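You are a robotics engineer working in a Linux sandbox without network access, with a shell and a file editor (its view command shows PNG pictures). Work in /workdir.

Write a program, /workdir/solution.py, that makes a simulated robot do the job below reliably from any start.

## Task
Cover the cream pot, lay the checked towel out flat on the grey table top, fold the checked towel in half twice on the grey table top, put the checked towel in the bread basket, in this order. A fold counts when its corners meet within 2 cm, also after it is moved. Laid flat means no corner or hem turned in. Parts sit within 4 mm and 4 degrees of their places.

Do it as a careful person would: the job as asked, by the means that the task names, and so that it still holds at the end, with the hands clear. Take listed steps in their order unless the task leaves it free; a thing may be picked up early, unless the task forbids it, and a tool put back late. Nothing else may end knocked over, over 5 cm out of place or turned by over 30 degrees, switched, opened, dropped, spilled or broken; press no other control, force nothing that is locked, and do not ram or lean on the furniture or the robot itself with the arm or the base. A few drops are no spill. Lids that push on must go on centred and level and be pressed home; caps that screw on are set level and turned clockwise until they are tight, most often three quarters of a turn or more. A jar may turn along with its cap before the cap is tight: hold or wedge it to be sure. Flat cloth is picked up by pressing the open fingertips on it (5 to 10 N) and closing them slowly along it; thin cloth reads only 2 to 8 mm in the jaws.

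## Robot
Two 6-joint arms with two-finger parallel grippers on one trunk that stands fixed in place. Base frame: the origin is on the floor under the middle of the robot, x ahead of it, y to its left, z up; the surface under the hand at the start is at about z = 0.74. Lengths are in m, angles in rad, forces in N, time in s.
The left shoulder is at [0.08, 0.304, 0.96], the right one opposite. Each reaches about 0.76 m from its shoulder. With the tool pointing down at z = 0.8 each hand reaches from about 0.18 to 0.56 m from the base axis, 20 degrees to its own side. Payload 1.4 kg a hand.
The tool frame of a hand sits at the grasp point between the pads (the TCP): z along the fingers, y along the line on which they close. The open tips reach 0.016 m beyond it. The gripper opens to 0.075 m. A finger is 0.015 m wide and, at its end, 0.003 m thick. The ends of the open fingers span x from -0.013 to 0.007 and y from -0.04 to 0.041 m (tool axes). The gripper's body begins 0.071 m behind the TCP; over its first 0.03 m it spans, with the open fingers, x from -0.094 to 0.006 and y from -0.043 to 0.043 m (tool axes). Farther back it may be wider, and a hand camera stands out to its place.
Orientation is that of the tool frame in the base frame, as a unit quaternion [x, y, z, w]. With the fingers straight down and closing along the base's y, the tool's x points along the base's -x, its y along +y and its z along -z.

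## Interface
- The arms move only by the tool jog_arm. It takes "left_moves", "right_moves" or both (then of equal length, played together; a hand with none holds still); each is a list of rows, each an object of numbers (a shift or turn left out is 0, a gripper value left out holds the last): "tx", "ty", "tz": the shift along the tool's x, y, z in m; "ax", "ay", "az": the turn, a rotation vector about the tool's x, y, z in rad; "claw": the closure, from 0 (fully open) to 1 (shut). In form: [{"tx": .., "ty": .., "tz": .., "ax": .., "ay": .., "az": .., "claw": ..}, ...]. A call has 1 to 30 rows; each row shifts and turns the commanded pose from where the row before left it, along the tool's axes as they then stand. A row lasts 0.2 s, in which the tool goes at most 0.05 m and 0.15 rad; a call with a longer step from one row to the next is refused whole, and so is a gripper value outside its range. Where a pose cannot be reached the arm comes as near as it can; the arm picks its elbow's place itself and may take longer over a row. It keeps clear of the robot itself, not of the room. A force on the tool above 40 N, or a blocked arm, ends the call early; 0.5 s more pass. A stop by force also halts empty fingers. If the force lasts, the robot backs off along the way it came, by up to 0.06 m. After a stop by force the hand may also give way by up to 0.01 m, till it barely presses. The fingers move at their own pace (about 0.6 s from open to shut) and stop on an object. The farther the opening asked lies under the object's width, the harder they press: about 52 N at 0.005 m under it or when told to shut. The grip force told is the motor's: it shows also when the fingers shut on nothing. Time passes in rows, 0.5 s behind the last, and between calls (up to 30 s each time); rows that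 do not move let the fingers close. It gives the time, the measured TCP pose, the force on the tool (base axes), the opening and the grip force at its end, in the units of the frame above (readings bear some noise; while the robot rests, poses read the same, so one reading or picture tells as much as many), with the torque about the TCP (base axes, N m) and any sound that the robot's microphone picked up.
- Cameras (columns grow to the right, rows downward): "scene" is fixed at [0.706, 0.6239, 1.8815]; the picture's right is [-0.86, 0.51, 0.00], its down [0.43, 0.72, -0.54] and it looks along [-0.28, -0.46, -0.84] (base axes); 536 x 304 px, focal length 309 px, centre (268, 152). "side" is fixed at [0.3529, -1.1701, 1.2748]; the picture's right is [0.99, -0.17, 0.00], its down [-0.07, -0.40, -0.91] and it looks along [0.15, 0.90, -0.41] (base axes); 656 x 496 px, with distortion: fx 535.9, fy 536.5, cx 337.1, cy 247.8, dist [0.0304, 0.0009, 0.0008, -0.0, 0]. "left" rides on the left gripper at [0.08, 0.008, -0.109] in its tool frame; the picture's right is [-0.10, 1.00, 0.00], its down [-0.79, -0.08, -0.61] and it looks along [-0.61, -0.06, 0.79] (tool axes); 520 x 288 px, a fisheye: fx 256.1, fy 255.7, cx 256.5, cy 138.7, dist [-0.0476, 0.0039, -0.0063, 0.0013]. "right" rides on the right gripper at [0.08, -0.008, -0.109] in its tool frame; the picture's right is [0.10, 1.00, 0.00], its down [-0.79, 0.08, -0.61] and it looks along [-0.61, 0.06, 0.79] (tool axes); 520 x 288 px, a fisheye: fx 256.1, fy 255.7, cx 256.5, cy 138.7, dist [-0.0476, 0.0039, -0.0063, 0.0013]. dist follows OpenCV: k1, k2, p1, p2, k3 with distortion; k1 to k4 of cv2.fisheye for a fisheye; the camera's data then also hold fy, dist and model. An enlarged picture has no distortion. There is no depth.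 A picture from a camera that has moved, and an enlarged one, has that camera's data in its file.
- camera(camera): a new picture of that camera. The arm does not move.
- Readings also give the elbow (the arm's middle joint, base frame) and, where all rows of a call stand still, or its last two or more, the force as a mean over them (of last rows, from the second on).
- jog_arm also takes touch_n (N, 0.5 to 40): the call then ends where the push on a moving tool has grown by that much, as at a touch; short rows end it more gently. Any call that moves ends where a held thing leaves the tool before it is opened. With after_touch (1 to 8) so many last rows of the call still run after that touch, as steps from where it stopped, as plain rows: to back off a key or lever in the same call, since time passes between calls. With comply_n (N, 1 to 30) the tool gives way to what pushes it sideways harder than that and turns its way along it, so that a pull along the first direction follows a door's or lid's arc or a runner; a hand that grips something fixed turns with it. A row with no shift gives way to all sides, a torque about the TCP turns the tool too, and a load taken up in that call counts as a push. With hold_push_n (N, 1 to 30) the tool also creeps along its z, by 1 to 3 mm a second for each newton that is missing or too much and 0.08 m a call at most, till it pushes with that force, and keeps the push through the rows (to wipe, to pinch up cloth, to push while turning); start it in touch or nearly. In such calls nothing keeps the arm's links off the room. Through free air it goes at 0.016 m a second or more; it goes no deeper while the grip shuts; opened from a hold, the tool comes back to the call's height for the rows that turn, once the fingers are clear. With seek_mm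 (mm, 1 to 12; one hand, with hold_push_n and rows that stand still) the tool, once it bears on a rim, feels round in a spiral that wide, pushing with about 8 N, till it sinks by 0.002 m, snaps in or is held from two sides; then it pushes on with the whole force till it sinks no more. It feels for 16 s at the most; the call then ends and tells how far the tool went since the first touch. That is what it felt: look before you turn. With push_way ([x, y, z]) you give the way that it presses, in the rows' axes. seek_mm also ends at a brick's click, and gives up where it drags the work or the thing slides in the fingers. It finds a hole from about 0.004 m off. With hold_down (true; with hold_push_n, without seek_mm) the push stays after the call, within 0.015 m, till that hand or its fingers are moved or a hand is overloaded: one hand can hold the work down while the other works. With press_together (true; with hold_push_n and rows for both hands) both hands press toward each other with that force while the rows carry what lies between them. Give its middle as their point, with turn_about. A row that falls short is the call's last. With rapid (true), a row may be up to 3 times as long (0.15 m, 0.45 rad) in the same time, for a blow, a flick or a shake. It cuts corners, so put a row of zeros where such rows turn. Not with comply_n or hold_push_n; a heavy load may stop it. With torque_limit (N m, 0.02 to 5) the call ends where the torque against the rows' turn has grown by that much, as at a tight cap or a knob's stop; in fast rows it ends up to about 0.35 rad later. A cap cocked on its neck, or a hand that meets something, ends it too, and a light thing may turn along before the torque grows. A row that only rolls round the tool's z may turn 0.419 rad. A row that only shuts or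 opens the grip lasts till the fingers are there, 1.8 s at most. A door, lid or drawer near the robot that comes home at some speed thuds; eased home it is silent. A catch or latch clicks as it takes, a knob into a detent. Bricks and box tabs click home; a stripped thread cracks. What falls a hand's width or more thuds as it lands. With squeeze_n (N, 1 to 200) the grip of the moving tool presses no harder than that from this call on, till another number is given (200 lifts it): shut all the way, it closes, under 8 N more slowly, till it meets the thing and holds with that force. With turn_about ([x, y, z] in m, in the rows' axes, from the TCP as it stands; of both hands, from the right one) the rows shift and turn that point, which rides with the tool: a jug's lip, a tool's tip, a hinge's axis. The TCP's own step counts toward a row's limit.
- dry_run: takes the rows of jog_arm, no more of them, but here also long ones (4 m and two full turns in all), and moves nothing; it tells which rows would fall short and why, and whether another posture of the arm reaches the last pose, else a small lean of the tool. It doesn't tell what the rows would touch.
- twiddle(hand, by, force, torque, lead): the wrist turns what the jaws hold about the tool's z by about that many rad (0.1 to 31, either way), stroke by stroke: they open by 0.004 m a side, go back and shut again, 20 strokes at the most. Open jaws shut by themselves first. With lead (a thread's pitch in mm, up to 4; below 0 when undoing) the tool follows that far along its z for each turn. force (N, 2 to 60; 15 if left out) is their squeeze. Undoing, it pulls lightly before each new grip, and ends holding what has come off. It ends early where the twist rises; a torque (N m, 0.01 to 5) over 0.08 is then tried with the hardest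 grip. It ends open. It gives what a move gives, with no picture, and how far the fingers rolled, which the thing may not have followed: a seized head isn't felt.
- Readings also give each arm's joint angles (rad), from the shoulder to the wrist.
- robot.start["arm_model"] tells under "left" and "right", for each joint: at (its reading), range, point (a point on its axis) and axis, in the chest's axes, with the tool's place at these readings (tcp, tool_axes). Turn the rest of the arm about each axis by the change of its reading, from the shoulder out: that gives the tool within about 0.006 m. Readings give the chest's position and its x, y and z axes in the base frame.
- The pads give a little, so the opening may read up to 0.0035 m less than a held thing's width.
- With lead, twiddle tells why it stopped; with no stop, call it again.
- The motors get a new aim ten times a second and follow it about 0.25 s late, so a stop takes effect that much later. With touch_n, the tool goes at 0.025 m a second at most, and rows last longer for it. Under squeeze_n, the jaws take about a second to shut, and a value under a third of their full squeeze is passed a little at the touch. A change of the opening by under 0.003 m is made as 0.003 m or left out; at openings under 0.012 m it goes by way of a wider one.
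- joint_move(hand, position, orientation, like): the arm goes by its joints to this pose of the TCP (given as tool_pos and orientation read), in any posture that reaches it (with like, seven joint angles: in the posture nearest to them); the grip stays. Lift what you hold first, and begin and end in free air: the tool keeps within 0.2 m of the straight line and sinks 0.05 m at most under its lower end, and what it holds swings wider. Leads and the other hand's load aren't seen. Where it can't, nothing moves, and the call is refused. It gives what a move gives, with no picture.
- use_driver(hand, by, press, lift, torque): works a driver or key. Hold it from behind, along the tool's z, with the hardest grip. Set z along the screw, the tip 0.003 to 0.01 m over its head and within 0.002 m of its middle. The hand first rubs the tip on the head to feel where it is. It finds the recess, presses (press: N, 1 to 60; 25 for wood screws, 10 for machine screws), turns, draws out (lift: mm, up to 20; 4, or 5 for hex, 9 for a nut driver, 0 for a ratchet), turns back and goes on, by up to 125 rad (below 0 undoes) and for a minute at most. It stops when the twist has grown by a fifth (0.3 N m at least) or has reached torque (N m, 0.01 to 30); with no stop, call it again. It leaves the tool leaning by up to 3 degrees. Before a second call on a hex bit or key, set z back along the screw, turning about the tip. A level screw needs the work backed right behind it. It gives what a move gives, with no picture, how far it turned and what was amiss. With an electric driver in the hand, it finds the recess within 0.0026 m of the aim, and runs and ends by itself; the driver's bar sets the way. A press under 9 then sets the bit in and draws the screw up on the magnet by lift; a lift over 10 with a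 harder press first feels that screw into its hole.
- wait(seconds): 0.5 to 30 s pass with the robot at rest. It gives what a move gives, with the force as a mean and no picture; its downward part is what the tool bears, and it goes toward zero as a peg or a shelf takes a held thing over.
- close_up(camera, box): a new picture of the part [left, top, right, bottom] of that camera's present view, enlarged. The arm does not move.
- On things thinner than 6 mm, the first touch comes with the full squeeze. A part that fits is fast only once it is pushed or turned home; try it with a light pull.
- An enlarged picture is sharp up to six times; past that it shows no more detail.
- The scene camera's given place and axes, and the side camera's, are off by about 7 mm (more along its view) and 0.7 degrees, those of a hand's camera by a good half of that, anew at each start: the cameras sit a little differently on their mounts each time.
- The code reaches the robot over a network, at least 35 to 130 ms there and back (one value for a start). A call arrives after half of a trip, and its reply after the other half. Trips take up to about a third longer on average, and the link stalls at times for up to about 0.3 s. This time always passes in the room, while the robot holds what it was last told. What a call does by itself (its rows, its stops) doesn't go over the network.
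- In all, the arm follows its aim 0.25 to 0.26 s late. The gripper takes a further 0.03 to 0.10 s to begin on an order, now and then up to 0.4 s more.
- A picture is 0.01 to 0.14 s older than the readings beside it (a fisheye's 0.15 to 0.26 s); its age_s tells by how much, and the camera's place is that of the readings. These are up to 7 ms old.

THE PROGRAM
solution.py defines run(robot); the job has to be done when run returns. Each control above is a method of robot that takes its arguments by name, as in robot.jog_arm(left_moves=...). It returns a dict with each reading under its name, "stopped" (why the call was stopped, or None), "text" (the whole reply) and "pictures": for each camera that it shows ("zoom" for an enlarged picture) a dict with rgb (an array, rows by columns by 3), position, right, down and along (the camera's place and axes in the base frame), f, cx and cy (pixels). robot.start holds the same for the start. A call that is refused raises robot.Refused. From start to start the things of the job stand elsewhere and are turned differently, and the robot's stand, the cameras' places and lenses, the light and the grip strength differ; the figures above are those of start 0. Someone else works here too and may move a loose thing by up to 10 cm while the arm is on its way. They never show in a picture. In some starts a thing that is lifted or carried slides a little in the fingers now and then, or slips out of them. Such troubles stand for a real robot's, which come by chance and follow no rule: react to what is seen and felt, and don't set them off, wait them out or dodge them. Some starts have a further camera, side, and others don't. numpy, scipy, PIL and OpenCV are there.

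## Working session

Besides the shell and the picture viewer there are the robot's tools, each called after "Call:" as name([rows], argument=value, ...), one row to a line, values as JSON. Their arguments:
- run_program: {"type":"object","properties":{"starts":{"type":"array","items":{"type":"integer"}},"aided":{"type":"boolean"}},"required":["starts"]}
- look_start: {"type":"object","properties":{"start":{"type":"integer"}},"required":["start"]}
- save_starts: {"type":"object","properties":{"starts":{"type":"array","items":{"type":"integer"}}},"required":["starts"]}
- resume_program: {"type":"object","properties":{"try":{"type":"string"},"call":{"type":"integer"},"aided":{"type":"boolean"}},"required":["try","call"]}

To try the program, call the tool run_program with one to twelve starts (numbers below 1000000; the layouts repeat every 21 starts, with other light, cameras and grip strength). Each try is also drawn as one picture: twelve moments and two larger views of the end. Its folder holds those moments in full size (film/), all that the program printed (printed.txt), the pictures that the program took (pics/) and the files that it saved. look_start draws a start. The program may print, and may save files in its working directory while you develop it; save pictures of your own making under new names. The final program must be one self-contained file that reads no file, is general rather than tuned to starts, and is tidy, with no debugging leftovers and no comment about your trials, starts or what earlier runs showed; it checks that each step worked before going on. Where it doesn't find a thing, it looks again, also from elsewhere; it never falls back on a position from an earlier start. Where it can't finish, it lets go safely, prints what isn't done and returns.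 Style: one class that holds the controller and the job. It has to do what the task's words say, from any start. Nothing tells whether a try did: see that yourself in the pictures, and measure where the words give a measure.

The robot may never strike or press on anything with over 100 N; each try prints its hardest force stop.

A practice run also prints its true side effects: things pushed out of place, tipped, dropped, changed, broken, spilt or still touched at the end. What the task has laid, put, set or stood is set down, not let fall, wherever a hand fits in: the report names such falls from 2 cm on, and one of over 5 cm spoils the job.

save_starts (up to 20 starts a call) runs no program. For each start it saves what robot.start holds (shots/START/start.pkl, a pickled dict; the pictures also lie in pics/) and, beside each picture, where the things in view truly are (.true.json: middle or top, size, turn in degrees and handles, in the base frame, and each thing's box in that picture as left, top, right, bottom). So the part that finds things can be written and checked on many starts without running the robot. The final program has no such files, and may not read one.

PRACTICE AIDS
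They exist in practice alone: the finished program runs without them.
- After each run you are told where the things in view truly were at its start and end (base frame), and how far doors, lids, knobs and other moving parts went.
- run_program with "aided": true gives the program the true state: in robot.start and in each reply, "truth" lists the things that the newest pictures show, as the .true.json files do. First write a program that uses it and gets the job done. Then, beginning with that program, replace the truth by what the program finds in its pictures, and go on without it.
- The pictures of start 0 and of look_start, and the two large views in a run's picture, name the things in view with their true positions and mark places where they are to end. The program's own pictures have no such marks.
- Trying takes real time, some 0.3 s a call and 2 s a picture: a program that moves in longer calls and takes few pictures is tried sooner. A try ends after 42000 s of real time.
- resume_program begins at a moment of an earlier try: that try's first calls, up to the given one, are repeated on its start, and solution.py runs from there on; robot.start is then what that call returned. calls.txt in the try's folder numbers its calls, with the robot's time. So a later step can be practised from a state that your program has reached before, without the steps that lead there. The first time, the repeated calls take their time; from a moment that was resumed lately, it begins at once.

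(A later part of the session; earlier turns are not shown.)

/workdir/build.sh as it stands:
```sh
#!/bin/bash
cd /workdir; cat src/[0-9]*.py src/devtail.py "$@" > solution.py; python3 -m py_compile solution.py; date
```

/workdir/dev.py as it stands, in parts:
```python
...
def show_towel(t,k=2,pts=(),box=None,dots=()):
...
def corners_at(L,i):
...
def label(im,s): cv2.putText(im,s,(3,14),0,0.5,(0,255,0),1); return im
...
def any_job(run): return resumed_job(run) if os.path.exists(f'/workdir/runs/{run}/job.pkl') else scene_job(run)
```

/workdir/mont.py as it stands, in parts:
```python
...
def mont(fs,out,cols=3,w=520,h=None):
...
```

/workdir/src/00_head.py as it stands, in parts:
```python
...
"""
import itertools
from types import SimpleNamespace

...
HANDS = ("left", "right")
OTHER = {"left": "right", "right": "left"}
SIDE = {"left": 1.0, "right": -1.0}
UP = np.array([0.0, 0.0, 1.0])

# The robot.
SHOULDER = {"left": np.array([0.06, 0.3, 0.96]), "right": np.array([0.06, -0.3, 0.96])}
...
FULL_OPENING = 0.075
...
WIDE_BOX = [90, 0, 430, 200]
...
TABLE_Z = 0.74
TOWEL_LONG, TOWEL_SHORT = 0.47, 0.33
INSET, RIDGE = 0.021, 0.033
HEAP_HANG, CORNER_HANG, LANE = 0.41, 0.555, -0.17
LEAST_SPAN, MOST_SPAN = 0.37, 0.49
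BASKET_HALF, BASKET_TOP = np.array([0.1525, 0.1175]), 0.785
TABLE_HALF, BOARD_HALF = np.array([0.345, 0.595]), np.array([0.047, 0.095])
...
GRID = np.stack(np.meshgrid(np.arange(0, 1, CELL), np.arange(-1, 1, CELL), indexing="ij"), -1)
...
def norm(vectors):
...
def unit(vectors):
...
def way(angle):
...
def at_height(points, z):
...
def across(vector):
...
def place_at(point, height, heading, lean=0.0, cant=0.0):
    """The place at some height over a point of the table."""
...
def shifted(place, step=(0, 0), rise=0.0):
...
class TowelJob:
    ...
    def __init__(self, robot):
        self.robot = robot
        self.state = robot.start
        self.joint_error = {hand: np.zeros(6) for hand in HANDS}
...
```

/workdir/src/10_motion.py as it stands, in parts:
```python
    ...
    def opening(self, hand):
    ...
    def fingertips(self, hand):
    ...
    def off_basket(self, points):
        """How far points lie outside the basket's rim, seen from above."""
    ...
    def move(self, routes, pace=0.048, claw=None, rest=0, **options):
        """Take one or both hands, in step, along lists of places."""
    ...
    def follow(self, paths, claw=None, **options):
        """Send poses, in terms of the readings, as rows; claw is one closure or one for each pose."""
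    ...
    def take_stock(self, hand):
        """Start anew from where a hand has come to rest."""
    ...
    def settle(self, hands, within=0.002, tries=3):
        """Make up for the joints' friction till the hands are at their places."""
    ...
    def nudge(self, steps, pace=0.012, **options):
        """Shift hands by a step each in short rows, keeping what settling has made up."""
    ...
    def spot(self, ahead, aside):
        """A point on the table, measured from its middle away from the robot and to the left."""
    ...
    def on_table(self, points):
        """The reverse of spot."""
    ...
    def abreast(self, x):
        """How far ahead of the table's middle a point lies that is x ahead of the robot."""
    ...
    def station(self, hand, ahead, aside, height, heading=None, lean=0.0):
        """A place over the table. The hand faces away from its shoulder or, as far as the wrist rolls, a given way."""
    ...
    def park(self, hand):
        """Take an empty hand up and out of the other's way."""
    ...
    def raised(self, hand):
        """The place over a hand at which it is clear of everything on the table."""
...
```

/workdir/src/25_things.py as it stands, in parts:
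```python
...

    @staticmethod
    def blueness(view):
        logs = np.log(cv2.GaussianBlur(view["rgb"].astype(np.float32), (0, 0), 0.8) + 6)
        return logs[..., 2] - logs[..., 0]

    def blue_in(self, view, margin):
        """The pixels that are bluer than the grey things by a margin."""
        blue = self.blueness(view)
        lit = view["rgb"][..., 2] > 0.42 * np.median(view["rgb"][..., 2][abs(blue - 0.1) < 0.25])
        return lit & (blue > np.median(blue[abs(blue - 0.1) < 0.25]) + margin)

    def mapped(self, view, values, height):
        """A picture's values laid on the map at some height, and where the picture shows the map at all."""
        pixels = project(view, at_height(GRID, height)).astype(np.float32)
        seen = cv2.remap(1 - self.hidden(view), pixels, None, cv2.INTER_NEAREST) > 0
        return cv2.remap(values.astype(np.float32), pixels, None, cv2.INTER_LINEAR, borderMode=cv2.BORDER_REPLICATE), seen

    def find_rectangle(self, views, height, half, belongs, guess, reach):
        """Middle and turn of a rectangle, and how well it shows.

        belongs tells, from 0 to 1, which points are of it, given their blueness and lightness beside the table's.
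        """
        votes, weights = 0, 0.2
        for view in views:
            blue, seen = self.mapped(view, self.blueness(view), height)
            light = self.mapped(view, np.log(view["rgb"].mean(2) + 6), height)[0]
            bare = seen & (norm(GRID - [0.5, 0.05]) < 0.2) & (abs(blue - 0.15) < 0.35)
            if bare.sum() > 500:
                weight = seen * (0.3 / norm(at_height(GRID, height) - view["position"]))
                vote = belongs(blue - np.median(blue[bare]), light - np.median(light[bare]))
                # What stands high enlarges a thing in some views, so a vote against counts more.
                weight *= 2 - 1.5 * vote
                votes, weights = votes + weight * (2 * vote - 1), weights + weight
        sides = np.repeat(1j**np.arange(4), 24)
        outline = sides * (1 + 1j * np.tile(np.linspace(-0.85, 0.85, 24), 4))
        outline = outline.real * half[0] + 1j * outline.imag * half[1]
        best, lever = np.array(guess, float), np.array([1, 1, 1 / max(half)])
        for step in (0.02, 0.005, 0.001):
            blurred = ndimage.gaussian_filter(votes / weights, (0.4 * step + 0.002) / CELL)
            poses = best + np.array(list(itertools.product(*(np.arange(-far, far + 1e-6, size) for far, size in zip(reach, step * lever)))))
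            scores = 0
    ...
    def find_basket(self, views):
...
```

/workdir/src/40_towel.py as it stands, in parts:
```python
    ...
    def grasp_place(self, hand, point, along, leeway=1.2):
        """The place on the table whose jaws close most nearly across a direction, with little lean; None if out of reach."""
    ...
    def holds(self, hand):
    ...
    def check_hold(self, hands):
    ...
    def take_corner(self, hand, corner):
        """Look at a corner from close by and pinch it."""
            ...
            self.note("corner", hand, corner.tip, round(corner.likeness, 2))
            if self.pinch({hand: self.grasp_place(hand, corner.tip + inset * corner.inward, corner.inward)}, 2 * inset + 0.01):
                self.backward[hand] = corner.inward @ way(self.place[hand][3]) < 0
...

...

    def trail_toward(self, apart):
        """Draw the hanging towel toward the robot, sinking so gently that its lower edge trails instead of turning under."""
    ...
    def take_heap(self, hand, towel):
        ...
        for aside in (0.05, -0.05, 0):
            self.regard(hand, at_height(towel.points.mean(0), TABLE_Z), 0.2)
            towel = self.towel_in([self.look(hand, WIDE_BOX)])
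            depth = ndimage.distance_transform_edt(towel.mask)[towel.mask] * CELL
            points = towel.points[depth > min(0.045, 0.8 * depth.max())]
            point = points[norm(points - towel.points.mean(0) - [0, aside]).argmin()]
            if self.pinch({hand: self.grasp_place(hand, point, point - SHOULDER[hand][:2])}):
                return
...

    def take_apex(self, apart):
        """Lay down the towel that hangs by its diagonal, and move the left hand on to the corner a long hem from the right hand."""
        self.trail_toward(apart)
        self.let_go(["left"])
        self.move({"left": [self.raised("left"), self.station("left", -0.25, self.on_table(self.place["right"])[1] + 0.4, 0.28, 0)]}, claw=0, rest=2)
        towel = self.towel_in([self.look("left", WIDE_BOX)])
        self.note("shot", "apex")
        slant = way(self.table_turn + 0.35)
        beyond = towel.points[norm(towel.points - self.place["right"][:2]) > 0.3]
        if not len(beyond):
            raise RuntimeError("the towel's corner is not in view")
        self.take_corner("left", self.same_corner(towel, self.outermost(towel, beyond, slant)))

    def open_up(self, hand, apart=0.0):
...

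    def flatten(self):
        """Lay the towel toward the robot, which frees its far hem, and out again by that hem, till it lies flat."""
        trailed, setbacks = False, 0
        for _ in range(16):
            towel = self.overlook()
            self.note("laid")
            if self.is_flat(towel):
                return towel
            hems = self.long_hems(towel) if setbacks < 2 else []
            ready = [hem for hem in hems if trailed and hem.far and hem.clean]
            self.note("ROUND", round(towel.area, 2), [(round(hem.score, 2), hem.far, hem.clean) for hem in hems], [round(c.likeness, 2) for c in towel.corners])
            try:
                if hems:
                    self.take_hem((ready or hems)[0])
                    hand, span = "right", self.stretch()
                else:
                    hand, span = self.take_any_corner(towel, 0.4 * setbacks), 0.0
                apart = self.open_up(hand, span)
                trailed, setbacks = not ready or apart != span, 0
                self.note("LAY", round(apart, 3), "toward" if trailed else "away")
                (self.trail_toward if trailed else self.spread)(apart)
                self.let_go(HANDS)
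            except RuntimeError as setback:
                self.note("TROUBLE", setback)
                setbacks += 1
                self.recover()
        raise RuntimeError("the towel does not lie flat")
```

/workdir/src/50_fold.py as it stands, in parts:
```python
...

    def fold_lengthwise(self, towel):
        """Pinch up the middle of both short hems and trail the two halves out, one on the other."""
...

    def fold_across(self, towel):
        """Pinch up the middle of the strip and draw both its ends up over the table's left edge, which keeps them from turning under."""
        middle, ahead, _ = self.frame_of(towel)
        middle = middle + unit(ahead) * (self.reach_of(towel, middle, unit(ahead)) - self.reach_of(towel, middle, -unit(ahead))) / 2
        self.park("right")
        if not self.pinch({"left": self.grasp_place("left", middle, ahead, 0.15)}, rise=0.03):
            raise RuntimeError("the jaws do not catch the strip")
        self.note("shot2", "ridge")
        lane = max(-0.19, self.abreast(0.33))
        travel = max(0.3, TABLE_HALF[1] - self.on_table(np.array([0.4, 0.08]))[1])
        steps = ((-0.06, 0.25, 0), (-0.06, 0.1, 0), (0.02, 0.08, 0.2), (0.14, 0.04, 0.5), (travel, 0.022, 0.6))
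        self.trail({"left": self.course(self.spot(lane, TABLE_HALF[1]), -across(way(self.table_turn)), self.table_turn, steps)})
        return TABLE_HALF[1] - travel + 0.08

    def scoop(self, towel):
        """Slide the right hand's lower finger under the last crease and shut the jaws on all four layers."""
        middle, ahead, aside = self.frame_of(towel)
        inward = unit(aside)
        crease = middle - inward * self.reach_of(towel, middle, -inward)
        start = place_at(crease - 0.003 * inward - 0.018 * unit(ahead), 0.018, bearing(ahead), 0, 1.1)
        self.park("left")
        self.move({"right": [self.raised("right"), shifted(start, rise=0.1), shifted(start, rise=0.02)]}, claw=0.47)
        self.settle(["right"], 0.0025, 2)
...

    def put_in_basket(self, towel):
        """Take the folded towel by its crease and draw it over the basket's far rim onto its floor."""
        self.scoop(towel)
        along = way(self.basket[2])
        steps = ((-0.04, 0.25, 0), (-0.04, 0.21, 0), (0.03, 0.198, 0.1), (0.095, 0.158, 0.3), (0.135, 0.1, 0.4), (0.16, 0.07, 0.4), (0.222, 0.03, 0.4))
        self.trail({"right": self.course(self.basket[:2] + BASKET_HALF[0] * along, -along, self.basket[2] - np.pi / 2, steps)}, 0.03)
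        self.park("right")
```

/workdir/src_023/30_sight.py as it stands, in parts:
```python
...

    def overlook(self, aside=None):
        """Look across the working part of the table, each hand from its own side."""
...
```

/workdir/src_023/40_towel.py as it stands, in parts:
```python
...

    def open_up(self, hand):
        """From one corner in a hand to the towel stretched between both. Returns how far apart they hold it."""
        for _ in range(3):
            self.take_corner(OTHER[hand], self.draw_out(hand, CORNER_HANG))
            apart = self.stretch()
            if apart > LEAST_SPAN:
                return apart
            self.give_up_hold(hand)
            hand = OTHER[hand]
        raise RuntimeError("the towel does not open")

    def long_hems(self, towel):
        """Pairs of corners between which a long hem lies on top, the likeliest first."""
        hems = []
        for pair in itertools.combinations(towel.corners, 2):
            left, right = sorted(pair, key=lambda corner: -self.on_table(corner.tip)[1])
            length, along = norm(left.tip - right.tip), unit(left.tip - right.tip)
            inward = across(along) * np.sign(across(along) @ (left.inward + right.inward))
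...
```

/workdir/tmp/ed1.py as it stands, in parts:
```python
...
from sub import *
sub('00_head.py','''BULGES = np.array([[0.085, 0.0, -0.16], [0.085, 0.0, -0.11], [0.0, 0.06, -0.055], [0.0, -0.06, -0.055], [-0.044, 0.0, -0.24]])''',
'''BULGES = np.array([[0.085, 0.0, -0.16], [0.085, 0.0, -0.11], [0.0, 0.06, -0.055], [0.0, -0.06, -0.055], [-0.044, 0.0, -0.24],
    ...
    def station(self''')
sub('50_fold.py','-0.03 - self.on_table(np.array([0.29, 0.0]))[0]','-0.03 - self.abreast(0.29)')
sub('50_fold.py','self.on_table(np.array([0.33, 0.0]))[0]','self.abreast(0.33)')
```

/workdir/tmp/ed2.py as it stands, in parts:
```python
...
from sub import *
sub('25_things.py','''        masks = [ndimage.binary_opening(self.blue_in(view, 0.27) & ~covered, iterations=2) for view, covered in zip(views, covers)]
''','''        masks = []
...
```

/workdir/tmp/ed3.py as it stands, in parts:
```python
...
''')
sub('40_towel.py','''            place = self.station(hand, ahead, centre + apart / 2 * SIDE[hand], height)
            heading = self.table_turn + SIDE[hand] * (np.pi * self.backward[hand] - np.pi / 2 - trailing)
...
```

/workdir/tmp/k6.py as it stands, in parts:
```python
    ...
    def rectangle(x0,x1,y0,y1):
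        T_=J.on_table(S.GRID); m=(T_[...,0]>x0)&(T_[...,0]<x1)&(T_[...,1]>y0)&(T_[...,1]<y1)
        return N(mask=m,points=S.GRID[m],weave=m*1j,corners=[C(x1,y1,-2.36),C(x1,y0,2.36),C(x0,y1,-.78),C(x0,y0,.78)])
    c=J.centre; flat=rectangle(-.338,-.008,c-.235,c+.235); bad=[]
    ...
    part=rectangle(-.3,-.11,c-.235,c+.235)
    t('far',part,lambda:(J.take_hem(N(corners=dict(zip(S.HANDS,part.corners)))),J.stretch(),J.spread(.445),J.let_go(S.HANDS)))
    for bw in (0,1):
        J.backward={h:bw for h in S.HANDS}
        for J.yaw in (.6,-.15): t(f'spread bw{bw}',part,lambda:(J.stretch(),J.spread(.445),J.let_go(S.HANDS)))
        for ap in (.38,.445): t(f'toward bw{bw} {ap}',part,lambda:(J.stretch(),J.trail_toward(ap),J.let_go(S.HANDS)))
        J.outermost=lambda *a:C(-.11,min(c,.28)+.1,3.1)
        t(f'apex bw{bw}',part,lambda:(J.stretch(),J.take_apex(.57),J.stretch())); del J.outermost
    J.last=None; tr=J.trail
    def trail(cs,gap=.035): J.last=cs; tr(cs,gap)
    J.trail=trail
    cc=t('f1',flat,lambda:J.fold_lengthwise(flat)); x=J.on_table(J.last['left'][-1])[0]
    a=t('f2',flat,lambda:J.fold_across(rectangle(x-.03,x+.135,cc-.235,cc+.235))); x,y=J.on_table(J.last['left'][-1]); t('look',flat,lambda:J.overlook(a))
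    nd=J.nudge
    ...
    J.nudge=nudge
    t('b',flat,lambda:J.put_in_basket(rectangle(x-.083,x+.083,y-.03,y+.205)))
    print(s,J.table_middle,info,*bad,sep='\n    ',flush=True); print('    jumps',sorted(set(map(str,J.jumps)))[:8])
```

```bash
cd /workdir; cp -r src src_024; cat > tmp/ed.py <<'EOF'
import sys; sys.path.insert(0,'tmp')
from sub import *
F='40_towel.py'
sub('00_head.py','''HEAP_HANG, CORNER_HANG, LANE = 0.41, 0.555, -0.17
LEAST_SPAN, MOST_SPAN = 0.37, 0.49
''','''HEAP_HANG, CORNER_HANG, HEM_HANG, DIAGONAL_HANG, LANE = 0.41, 0.555, 0.3, 0.22, -0.17
LEAST_SPAN, HEM_SPAN, MOST_SPAN = 0.37, 0.445, 0.48
''')
sub('00_head.py','''TOWEL_LONG, TOWEL_SHORT = 0.47, 0.33
INSET, RIDGE = 0.021, 0.033
''','''TOWEL_LONG, TOWEL_SHORT, CHECK = 0.47, 0.33, 0.0394
INSET = 0.021
''')
sub('00_head.py','import itertools\n','import contextlib\nimport itertools\n')
sub('00_head.py','UP = np.array([0.0, 0.0, 1.0])\n','UP = np.array([0.0, 0.0, 1.0])\nSETBACKS = (RuntimeError, ValueError, IndexError)\n')
method(F,'pinch','''
    def hover(self, places, width):
        """Bring the open hands over their places on the table."""
        if any(place is None for place in places.values()):
            raise RuntimeError("the towel lies out of reach")
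        self.move({hand: [self.raised(hand), shifted(place, rise=0.11), shifted(place, rise=0.02)] for hand, place in places.items()},
                  claw=1 - width / FULL_OPENING)

    def press(self, places, within=0.0025, tries=2):
        """Set the fingertips down on the table from just over their places."""
        self.settle(places, within, tries)
        # The soft arm slides outward as it presses, so it aims a little toward its shoulder.
        self.nudge({hand: np.r_[0.005 * unit(SHOULDER[hand][:2] - place[:2]), -0.03] for hand, place in places.items()})

    def gather(self, places, width, rise):
        """Shut the pressing fingertips and lift them. Tells whether they caught cloth."""
        closure = 1 - width / FULL_OPENING
        down = np.mean([-UP @ self.aimed[hand][1] for hand in places], 0)
        self.follow({hand: [self.aimed[hand]] * 3 for hand in places}, [closure, closure, 1], hold_push_n=7, push_way=unit(down).tolist())
        try:
            self.move({hand: [shifted(place, rise=rise)] for hand, place in places.items()}, pace=0.02)
        except RuntimeError:
            return False
        self.note("pinched", {hand: round(self.opening(hand), 4) for hand in places})
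        return all(map(self.holds, places))

    def pinch(self, hand, place, width=FULL_OPENING):
        self.hover({hand: place}, width)
        self.press({hand: place})
        return self.gather({hand: place}, width, 0.05)
''')
sub(F,'if self.pinch({hand: self.grasp_place(hand, corner.tip + inset * corner.inward, corner.inward)}, 2 * inset + 0.01):','if self.pinch(hand, self.grasp_place(hand, corner.tip + inset * corner.inward, corner.inward), 2 * inset + 0.01):')
sub(F,'if self.pinch({hand: self.grasp_place(hand, point, point - SHOULDER[hand][:2])}):','if self.pinch(hand, self.grasp_place(hand, point, point - SHOULDER[hand][:2])):')
method(F,'stretch','''
    def stretch(self, most=0.6):
        """Hang the towel between the hands and draw them apart till it is taut, or so far at most. Returns how far apart they are."""
        def distance():
            return norm(self.fingertips("left") - self.fingertips("right"))

        centre = min(self.centre, self.on_table(np.array([0.4, 0.1]))[1])
        apart = np.clip(distance() - 0.02, 0.26, most - 0.04)
        ends = self.span_places(-0.13, centre, 0.38, apart)
        middle = (self.place["left"][:2] + self.place["right"][:2] + ends["left"][:2] + ends["right"][:2]) / 4
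        line = unit(unit(self.place["left"][:2] - self.place["right"][:2]) + across(way(self.table_turn)))
        self.move({hand: [place_at(middle + apart / 2 * SIDE[hand] * line, 0.24, (self.place[hand][3] + ends[hand][3]) / 2), ends[hand]]
                   for hand in HANDS}, pace=0.04)
        with contextlib.suppress(RuntimeError):
            self.move({hand: [place] for hand, place in self.span_places(-0.13, centre, 0.38, most).items()}, pace=0.012, touch_n=9)
        self.check_hold(HANDS)
        self.note("stretched", round(distance(), 3))
        return distance()
''')
method(F,'lay','''
    def lay(self, apart, course, yaws=(0, 0)):
        """Swing the towel, hanging between both hands, through (ahead, height) pairs, one to a row; yaws are for the hands low and high."""
        centre = min(self.centre, TABLE_HALF[1] - 0.035 - apart / 2)
        steps = [self.span_places(ahead, centre, height, apart - 0.01, np.interp(height, [0.04, 0.15], yaws)) for ahead, height in course]
        self.move({hand: [steps[0][hand]] for hand in HANDS}, pace=0.03, rest=5)
        self.check_hold(HANDS)
        self.note("hanging")
        self.move({hand: [step[hand] for step in steps[1:]] for hand in HANDS}, pace=0.148, rest=1, rapid=True)
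        self.check_hold(HANDS)
''')
method(F,'trail_toward','''
    def lay_toward(self, apart):
        """Draw the hanging towel toward the robot, so that its lower hem stays behind and lies free."""
        self.lay(apart, [(self.board_edge - 0.013, 0.335), (-0.09, 0.29), (-0.19, 0.2), (-0.25, 0.11), (-0.25, 0.03)])
''')
method(F,'spread','''
    def lay_away(self, apart, hang=HEM_HANG, yaws=(0.75, 0.6)):
        """Swing the hanging towel toward the robot and, while it trails, lay it out up to the board."""
        end = self.board_edge - 0.036
        back = max(end - 0.232, self.abreast(0.225))
        swing = [(0.24, hang + 0.08), (0.14, hang + 0.08), (0, hang + 0.08), (0.02, hang + 0.055), (0.06, hang - 0.03), (0.11, 0.55 * hang), (0.165, 0.3 * hang)]
        self.lay(apart, [(back + ahead, height) for ahead, height in swing] + [(end - 0.04, 0.045), (end - 0.018, 0.036), (end, 0.03)], yaws)
''')
method(F,'take_apex','''
    def take_apex(self, apart):
        """Lay down the towel that hangs by its diagonal, and move the left hand on to the corner a long hem from the right hand."""
        self.lay_away(apart, DIAGONAL_HANG, (0, 0))
        self.let_go(["left"])
        self.move({"left": [self.raised("left"), self.station("left", -0.24, self.on_table(self.place["right"])[1] + 0.5, 0.28, -1.2)]}, claw=0, rest=2)
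        towel = self.towel_in([self.look("left", WIDE_BOX)])
        self.note("shot", "apex")
        beyond = towel.points[norm(towel.points - self.place["right"][:2]) > 0.34]
        if not len(beyond):
            raise RuntimeError("the towel's corner is not in view")
        self.take_corner("left", self.same_corner(towel, self.outermost(towel, beyond, -way(self.table_turn - 0.35))))
''')
method(F,'open_up','''
    def open_up(self, hand):
        """From a corner in a hand, change holds till a long hem is stretched between both. Returns how far apart they are."""
        for _ in range(3):
            self.give_up_hold(OTHER[hand])
            self.take_corner(OTHER[hand], self.draw_out(hand, CORNER_HANG))
            hand, apart = OTHER[hand], self.stretch()
            # The tail is mostly the opposite corner, even where a deep grip makes the span short.
            for longest in (HEM_SPAN - 0.015, MOST_SPAN, MOST_SPAN):
                if apart < longest:
                    break
                self.take_apex(apart)
                hand, apart = "left", self.stretch()
            if LEAST_SPAN < apart < MOST_SPAN:
                return apart
        raise RuntimeError("the towel does not open")
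''')
method(F,'flatten','''
    def flatten(self):
        """Lay the towel toward the robot, which frees its far hem, and out again by that hem, till it lies flat."""
        swings, setbacks = 1, 0
        for _ in range(20):
            towel = self.find_towel()
            self.note("laid")
            if self.is_flat(towel):
                return towel
            hems = self.long_hems(towel) if setbacks < 2 else []
            ready = [hem for hem in hems if hem.far and hem.clean and (swings == 0 or swings < 3 and towel.area > 0.85)]
            self.note("ROUND", round(towel.area, 2), [(round(hem.score, 2), hem.far, hem.clean) for hem in hems], [round(c.likeness, 2) for c in towel.corners])
            try:
                if hems:
                    self.take_hem((ready or hems)[0])
                    hand, apart = "right", self.stretch(HEM_SPAN)
                else:
                    hand, apart = self.take_any_corner(towel, 0.4 * setbacks), 0.0
                if apart < LEAST_SPAN:
                    ready, apart = [], self.open_up(hand)
                self.note("LAY", round(apart, 3), "away" if ready else "toward")
                (self.lay_away if ready else self.lay_toward)(apart)
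                self.let_go(HANDS)
                # Hems on a towel that shows only half its size may be those of two layers.
                swings, setbacks = (swings + 1) * bool(ready), (setbacks + 1) * (bool(hems) and towel.area < 0.56)
            except SETBACKS as setback:
                self.note("TROUBLE", setback)
                setbacks += 1
                self.recover()
        raise RuntimeError("the towel does not lie flat")
''')
G='30_sight.py' if 'def overlook' in open('src/30_sight.py').read() else '25_things.py'
sub(G,'''    @staticmethod
    def outermost(''','''    def view_down(self, hand, point, distance=0.2):
        """A hand's wide picture of the table round a point."""
        self.regard(hand, at_height(point, TABLE_Z), distance)
        return self.look(hand, WIDE_BOX)

    def find_towel(self):
        """Look for the towel on the working part of the table and, failing that, in the basket and farther out."""
        with contextlib.suppress(RuntimeError):
            return self.overlook()
        views = []
        for hand, point in (("right", self.basket), ("right", self.spot(0, 0)), ("left", self.spot(0.05, 0.35))):
            self.park(OTHER[hand])
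            views.append(self.view_down(hand, point, 0.25))
        return self.towel_in(views)

    @staticmethod
    def outermost(''')
sub(F,'''            self.regard(hand, at_height(towel.points.mean(0), TABLE_Z), 0.2)
            towel = self.towel_in([self.look(hand, WIDE_BOX)])
''','''            towel = self.towel_in([self.view_down(hand, towel.points.mean(0))])
''')
H='50_fold.py'
method(H,'fold_lengthwise','''
    @staticmethod
    def phase_of(blue, mask, point, direction):
        """The swing of a map's blueness with the checks along a direction, near a point, as a complex number."""
        offsets = GRID[mask] - point[:2]
        weights = np.exp(-(norm(offsets) / 0.035)**2) + 1e-12
        swing = blue[mask] - np.average(blue[mask], weights=weights)
        return np.average(swing * np.exp(-2j * np.pi * (offsets @ direction) / CHECK), weights=weights)

    def pinch_crease(self, towel, points, direction, rise):
        """Pinch up the towel's middle line, across a direction, near some points. It runs between two rows of checks."""
        def miss(blue, mask, point):
            return -np.angle(self.phase_of(blue, mask, point, direction) / border) * CHECK / (2 * np.pi)

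        def press_miss(hand):
            view = self.look(hand)
            blue, seen = self.mapped(view, self.blueness(view), self.fingertips(hand)[2])
            return miss(blue, seen & towel.mask, self.fingertips(hand))

        blue = towel.colours @ [-1, 0, 1]
        line = np.linspace(*np.array([*points.values()])[[0, -1]], 7)
        border = 1j * np.sign(sum(self.phase_of(blue, towel.mask, point, direction).imag for point in line))
        self.note("aim", {hand: round(1000 * miss(blue, towel.mask, point), 1) for hand, point in points.items()})
        places = {hand: self.grasp_place(hand, point + miss(blue, towel.mask, point) * direction, across(direction), 0.15)
                  for hand, point in points.items()}
        self.hover(places, FULL_OPENING)
        unsure = places
        for tries_left in range(3, -1, -1):
            self.press(unsure, 0.0012, 3)
            misses = {hand: press_miss(hand) for hand in unsure}
            self.note("misses", {hand: round(1000 * off, 1) for hand, off in misses.items()})
            unsure = {hand: shifted(places[hand], off * direction) for hand, off in misses.items() if abs(off) > 0.002}
            if not unsure or not tries_left:
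                break
            places.update(unsure)
            self.nudge({hand: 0.045 * UP for hand in unsure}, 0.025)
            self.move({hand: [shifted(place, rise=0.02)] for hand, place in unsure.items()})
        if not self.gather(places, FULL_OPENING, rise):
            raise RuntimeError("the jaws do not catch the crease")
        self.note("ridge", *places)

    def fold_lengthwise(self, towel):
        """Pinch up the middle of both short hems and trail the two halves out, one on the other. Returns the strip."""
        middle, ahead, aside = self.frame_of(towel)
        points = {}
        for hand in HANDS:
            outward = SIDE[hand] * unit(aside)
            hem = towel.points[(towel.points - middle) @ outward > norm(aside) - 0.05]
            level = middle + np.percentile((hem - middle) @ unit(ahead), [3, 97]).mean() * unit(ahead)
            points[hand] = level + (self.reach_of(towel, level, outward) - 0.015) * outward
        self.pinch_crease(towel, points, unit(ahead), 0.025)
        apart = norm(self.fingertips("left") - self.fingertips("right"))
        travel = min(0.23, -0.03 - self.abreast(0.29))
        centre = np.clip(self.on_table(np.array([0.4, 0.0]))[1], self.basket_edge + 0.29, 0.33)
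        steps = ((0, 0.172, 0), (0, 0.147, 0), (travel - 0.125, 0.102, 0.18), (travel - 0.028, 0.045, 0.54), (travel, 0.022, 0.6))
        self.trail({hand: self.course(self.spot(-0.03, centre + apart / 2 * SIDE[hand]), -way(self.table_turn),
                                      self.table_turn + np.pi / 2 * np.sign(self.place[hand][3] - self.table_turn), steps) for hand in HANDS})
        return self.checked(self.overlook(centre), TOWEL_LONG, TOWEL_SHORT / 2)
''')
method(H,'fold_across','''
    def fold_across(self, towel):
        """Pinch up the strip's middle and draw both ends up over the table's left edge, which keeps them from turning under."""
        middle, ahead, aside = self.frame_of(towel)
        middle = middle + unit(ahead) * (self.reach_of(towel, middle, unit(ahead)) - self.reach_of(towel, middle, -unit(ahead))) / 2
        self.park("right")
        self.pinch_crease(towel, {"left": middle}, unit(aside), 0.03)
        lane = max(-0.19, self.abreast(0.33))
        travel = max(0.3, TABLE_HALF[1] - self.on_table(np.array([0.4, 0.08]))[1])
        steps = ((-0.06, 0.25, 0), (-0.06, 0.1, 0), (0.02, 0.08, 0.2), (0.14, 0.04, 0.5), (travel, 0.022, 0.6))
        self.trail({"left": self.course(self.spot(lane, TABLE_HALF[1]), -across(way(self.table_turn)), self.table_turn, steps)})
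        return self.checked(self.overlook(TABLE_HALF[1] - travel + 0.08), TOWEL_LONG / 2, TOWEL_SHORT / 2)

    def checked(self, towel, long, short):
        """Pass a folded towel on if it is no bigger than it should be: a layer whose corner is off stands out."""
        box = self.rectangle_of(towel)[0]
        excess = np.sort(norm(box[1:3] - box[:2])) - [short, long]
        self.note("folded", towel, excess)
        if excess.max() > 0.05 or excess.min() < -0.02:
            raise RuntimeError("the corners of the fold do not meet")
        return towel
''')
method(H,'put_in_basket','''
    def put_in_basket(self, towel):
        """Take the folded towel by its crease and draw it over the basket's far rim onto its floor."""
        self.park("left")
        self.confirm_basket()
        self.scoop(towel)
        along = way(self.basket[2])
        steps = ((-0.04, 0.25, 0), (-0.04, 0.21, 0), (0.03, 0.198, 0.1), (0.095, 0.158, 0.3), (0.135, 0.1, 0.4), (0.16, 0.07, 0.4), (0.222, 0.03, 0.4))
        self.trail({"right": self.course(self.basket[:2] + BASKET_HALF[0] * along, -along, self.basket[2] - np.pi / 2, steps)}, 0.03)
        towel = self.checked(self.towel_in([self.view_down("right", self.basket, 0.22)]), TOWEL_LONG / 2, TOWEL_SHORT / 2)
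        self.note("in basket", self.off_basket(towel.points).max())
        if self.off_basket(towel.points).max() > 0.01:
            raise RuntimeError("the towel does not lie in the basket")

    def confirm_basket(self):
        """Look at the basket anew, since it may have been moved."""
        views = [self.look("scene")]
        for swing in (-0.6, 0.6, 0):
            self.regard("right", at_height(self.basket, TABLE_Z), 0.26, swing)
            views.append(self.look("right"))
        if not self.find_basket(views):
            raise RuntimeError("the basket is not to be seen")

    # ------------------------------------------------------------------ the whole job

    def lid_sits(self):
        hand = min(HANDS, key=lambda hand: norm(self.pot[:3] - SHOULDER[hand]))
        self.park(OTHER[hand])
        sits = self.inspect_pot(hand) and self.covered()
        self.park(hand)
        return sits

    def come_to_rest(self):
        """Lower whatever a hand still holds, let it go and take both hands clear."""
        for hand in HANDS:
            self.take_stock(hand)
            with contextlib.suppress(*SETBACKS):
                if self.holds(hand):
                    self.move({hand: [place_at(self.place[hand], 0.03, *self.place[hand][3:])]}, pace=0.02, touch_n=12)
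            with contextlib.suppress(*SETBACKS):
                self.give_up_hold(hand)

    def work(self):
        """Take the steps in their order, and start over where one goes wrong."""
        self.survey()
        for _ in range(5):
            self.done = 0
            self.cover_pot()
            self.done = 1
            self.note("COVERED")
            towel = self.flatten()
            self.done = 2
            self.note("FLAT")
            try:
                towel = self.fold_across(self.fold_lengthwise(towel))
                self.done = 3
                self.put_in_basket(towel)
                if self.lid_sits():
                    return
            except SETBACKS as setback:
                self.note("TROUBLE", setback)
                self.recover()
        raise RuntimeError("the towel does not come out neatly")

    def run(self):
        try:
            self.work()
            print("The job is done.")
        except (*SETBACKS, self.robot.Refused) as setback:
            self.come_to_rest()
            print(f"Not done: {', '.join(STEPS[self.done:])} ({setback}).")
''')
sub(H,'''        self.park("left")
        self.move({"right": [self.raised("right"), shifted(start''','''        self.move({"right": [self.raised("right"), shifted(start''')
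sub('00_head.py','SETBACKS =','STEPS = ("cover the pot", "lay the towel flat", "fold it twice", "put it in the basket")\nSETBACKS =')
import subprocess
EOF
python3 tmp/ed.py; grep -n "self.state = robot.start" src/*.py; sed -i 's/^        self.state = robot.start$/        self.state, self.done = robot.start, 0/' src/10_motion.py src/00_head.py; grep -n "self.done" src/*.py | head -3; python3 -c "import dev"
```

```text
src/00_head.py:190:        self.state = robot.start
src/00_head.py:190:        self.state, self.done = robot.start, 0
src/50_fold.py:172:            self.done = 0
src/50_fold.py:174:            self.done = 1
```

```bash
cd /workdir; export OMP_NUM_THREADS=1; cat > tmp/t1.py <<'EOF'
import sys; sys.path.insert(0,'.')
from dev import *
J,V,L=any_job('024_start69')
ims=[]
for i in (269,270,244,246,247):
    if i in V: ims.append(label(V[i]['rgb'][...,::-1].copy(),str(i)))
t=J.towel_in([V[269]]); ims.append(show_towel(t,pts=corners_at(L,269)))
mont(ims,'tmp/m.png',3,520)
EOF
python3 tmp/t1.py; python3 - <<'EOF'
import re
s=open('/workdir/tmp/k6.py').read()
print(len(s))
EOF
```

```text
2972
```

View /workdir/tmp/m.png

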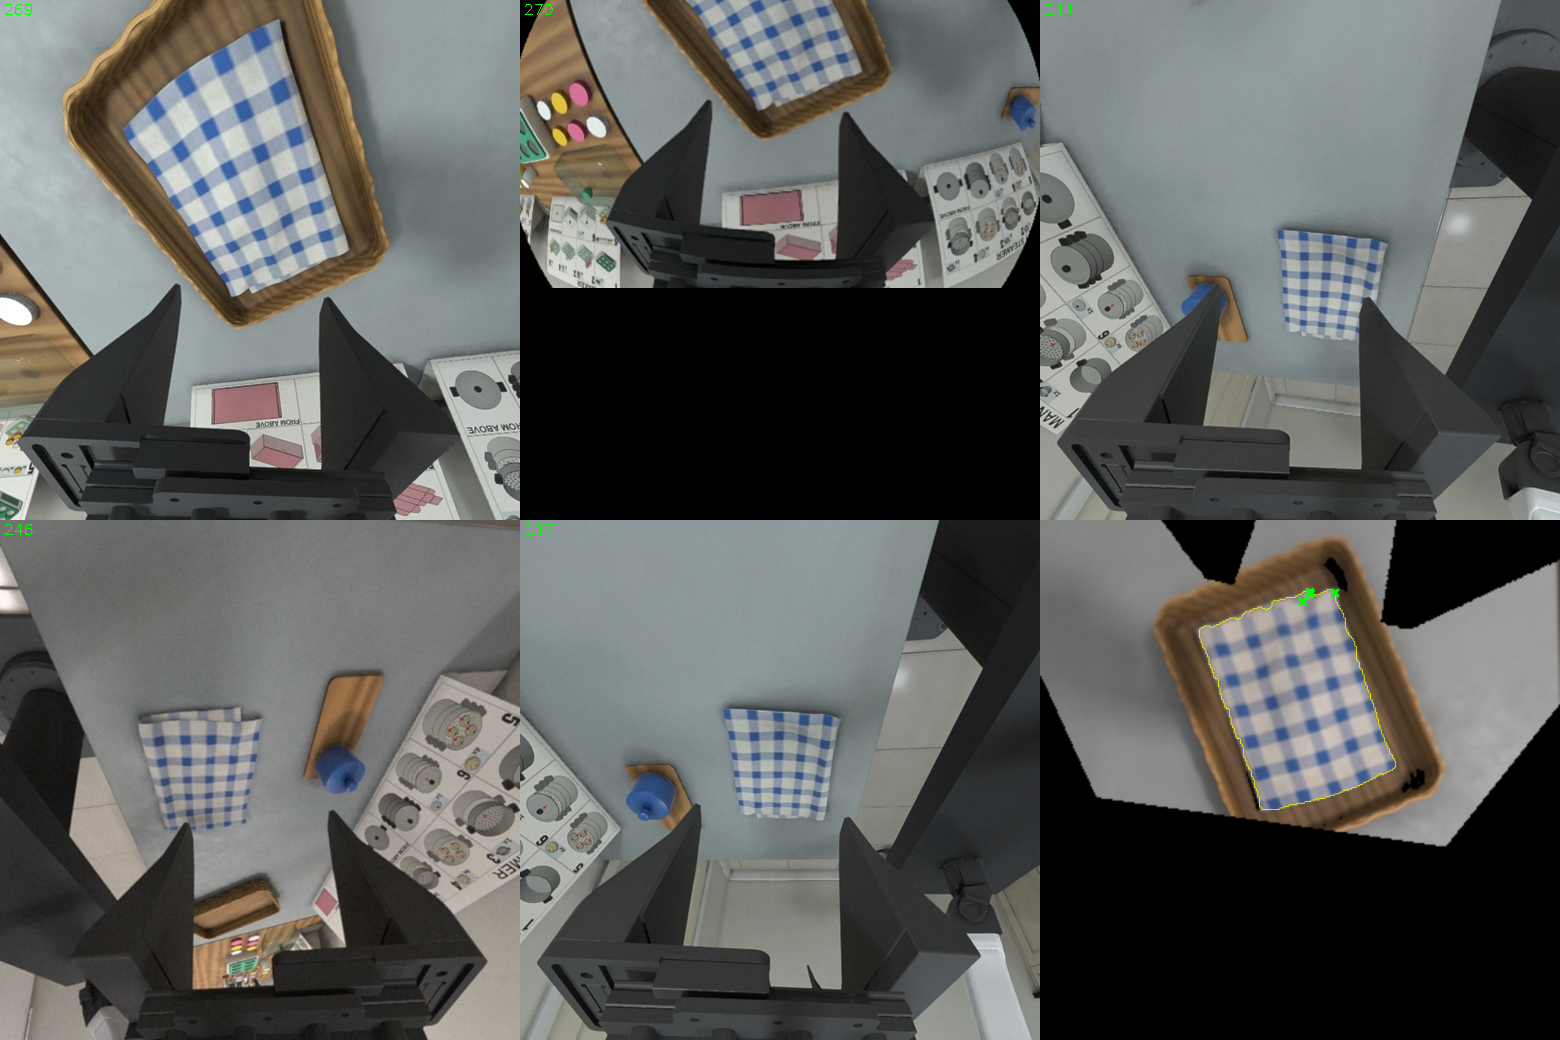

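```bash
cd /workdir; export OMP_NUM_THREADS=1; cat > tmp/e8.py <<'EOF'
class Late(Exception): pass
def pairs(C): return [((C[a]-C[b])*1000).round().astype(int).tolist() for a,b in ((0,3),(1,2),(0,1),(2,3))]
def experiment(R):
    J=setup(R); R.say('layout',layout(R)); base=J.note
    def note(*a):
        if a[0]=='folded':
            towel=a[1]; C=fresh(J,R); R.say('FOLDED',round(towel.area,3),(a[2]*1000).round(1),'GAP',pairs(C))
            if J.off_basket(towel.points.mean(0))>0:
                m,ahead,aside=J.frame_of(towel)
                if towel.area>.4:
                    for h in HANDS: J.park(OTHER[h]); J.view_down(h,m+SIDE[h]*.75*aside,.14)
                else: J.park('right'); J.view_down('left',m,.17)
            dev_zoom(J,'scene',at_height(towel.points.mean(0),.75),.27 if towel.area>.4 else .17)
            return
        if a[0]=='ridge':
            for h in a[1:]: J.look(h)
            R.say('RIDGE',[round(J.opening(h),4) for h in a[1:]],[J.fingertips(h) for h in a[1:]]); R.towel(); return
        if a[0]=='shot2' and a[1]!='hangs': return
        if a[0]=='hanging': return
        base(*a)
        if a[0]=='flat?':
            C=fresh(J,R); R.say('  TRUE sides',(norm(C-np.roll(C,1,0))*1000).round(),'z',((C[:,2]-.74)*1000).round(),'x',(J.on_table(C)[:,0]*1000).round())
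        if a[0]=='COVERED': keep(J)
        if a[0]=='ROUND' and R.t>LIMIT: raise Late()
    J.note=note
    try:
        J.work(); R.say('DONE'); J.survey=lambda:None; J.cover_pot=lambda:None
        while R.t<LIMIT-200: J.work(); R.say('DONE')
    except Late: pass
LIMIT=620
EOF
python3 - <<'EOF'
s=open('/workdir/tmp/k6.py').read()
s=s.replace("J.stretch(),J.spread(.445),J.let_go(S.HANDS)))\n    for bw","J.stretch(.445),J.lay_away(.445),J.let_go(S.HANDS)))\n    for bw")
s=s.replace("for J.yaw in (.6,-.15): t(f'spread bw{bw}',part,lambda:(J.stretch(),J.spread(.445),J.let_go(S.HANDS)))","t(f'spread bw{bw}',part,lambda:(J.stretch(),J.lay_away(.445),J.let_go(S.HANDS)))")
s=s.replace("J.trail_toward(ap)","J.lay_toward(ap)").replace("C(-.11,min(c,.28)+.1,3.1)","C(-.26,min(c,.28)+.1,0.1)").replace("J.take_apex(.57)","J.take_apex(.55)")
s=s.replace("    J.last=None;","    J.phase_of=lambda *a:1j; J.mapped=lambda *a:(0,True); J.blueness=lambda v:0; J.checked=lambda t,*a:t; J.find_basket=lambda v:True; flat.colours=np.zeros(3)\n    J.last=None;")
s=s.replace("return N(mask=m,","return N(colours=np.zeros(3),mask=m,")
s=s.replace("cc=t('f1',flat,lambda:J.fold_lengthwise(flat)); x=J.on_table(J.last['left'][-1])[0]","t('f1',flat,lambda:J.fold_lengthwise(flat)); x=J.on_table(J.last['left'][-1])[0]; cc=J.on_table(J.last['left'][-1]+J.last['right'][-1]-np.r_[J.table_middle,0,0,0,0])[1]/2")
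s=s.replace("; t('look',flat,lambda:J.overlook(a))","")
s=s.replace("t('b',flat,","t('b',N(points=J.basket[None,:2]),")
s=s.replace("    print(s,J.table_middle","    J.overlook=lambda:(_ for _ in ()).throw(RuntimeError()); t('find',flat,lambda:J.find_towel()); t('bheap',rectangle(*(J.on_table(J.basket)[:,None]+[-.08,.08]).ravel()),lambda:(J.take_heap('right',J.towel_in(0)),J.draw_out('right',S.HEAP_HANG),J.set_down('right')))\n    print(s,J.table_middle")
open('/workdir/tmp/k6.py','w').write(s)
EOF
time python3 tmp/k6.py 0 1 2 4 6 12 13 14 15 18 2>&1 | cut -c1-330
```

```text
0
    [ 0.485 -0.025]
    [[True, True, False, False], np.float64(1.1), np.float64(1.1), np.float64(0.0)]
    jumps []
1
    [ 0.585 -0.225]
    [[True, True, True, True], np.float64(1.1), np.float64(1.1), np.float64(0.0)]
    jumps []
2
    [ 0.635 -0.175]
    [[True, True, True, True], np.float64(1.1), np.float64(1.1), np.float64(0.0)]
    jumps []
4
    [ 0.535 -0.375]
    [[True, True, True, True], np.float64(1.1), np.float64(1.1), np.float64(0.15)]
    jumps []
6
    [ 0.585 -0.125]
    [[True, True, True, True], np.float64(1.1), np.float64(1.1), np.float64(0.0)]
    jumps []
12
    [ 0.535 -0.075]
    [[True, True, True, True], np.float64(1.1), np.float64(1.1), np.float64(0.0)]
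    jumps []
13
    [ 0.535 -0.175]
    [[True, True, True, True], np.float64(1.1), np.float64(1.1), np.float64(0.0)]
    jumps []
14
    [ 0.585 -0.025]
    [[True, True, True, True], np.float64(1.1), np.float64(1.1), np.float64(0.0)]
    jumps ["('lay', 'right', np.float64(0.45), [0.39, 0.02, 0.96])", "('lay', 'right', np.float64(0.45), [0.39, 0.05, 0.96])"]
15
    [ 0.485 -0.125]
    [[True, True, False, False], np.float64(1.1), np.float64(1.1), np.float64(0.0)]
    jumps []
18
    [ 0.485 -0.125]
    [[True, True, False, False], np.float64(1.1), np.float64(1.1), np.float64(0.0)]
    jumps []
real	0m15.849s
user	0m15.634s
sys	0m0.166s
```

```bash
cd /workdir; ./build.sh tmp/base.py tmp/e8.py
```

```text
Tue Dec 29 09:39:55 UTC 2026
```

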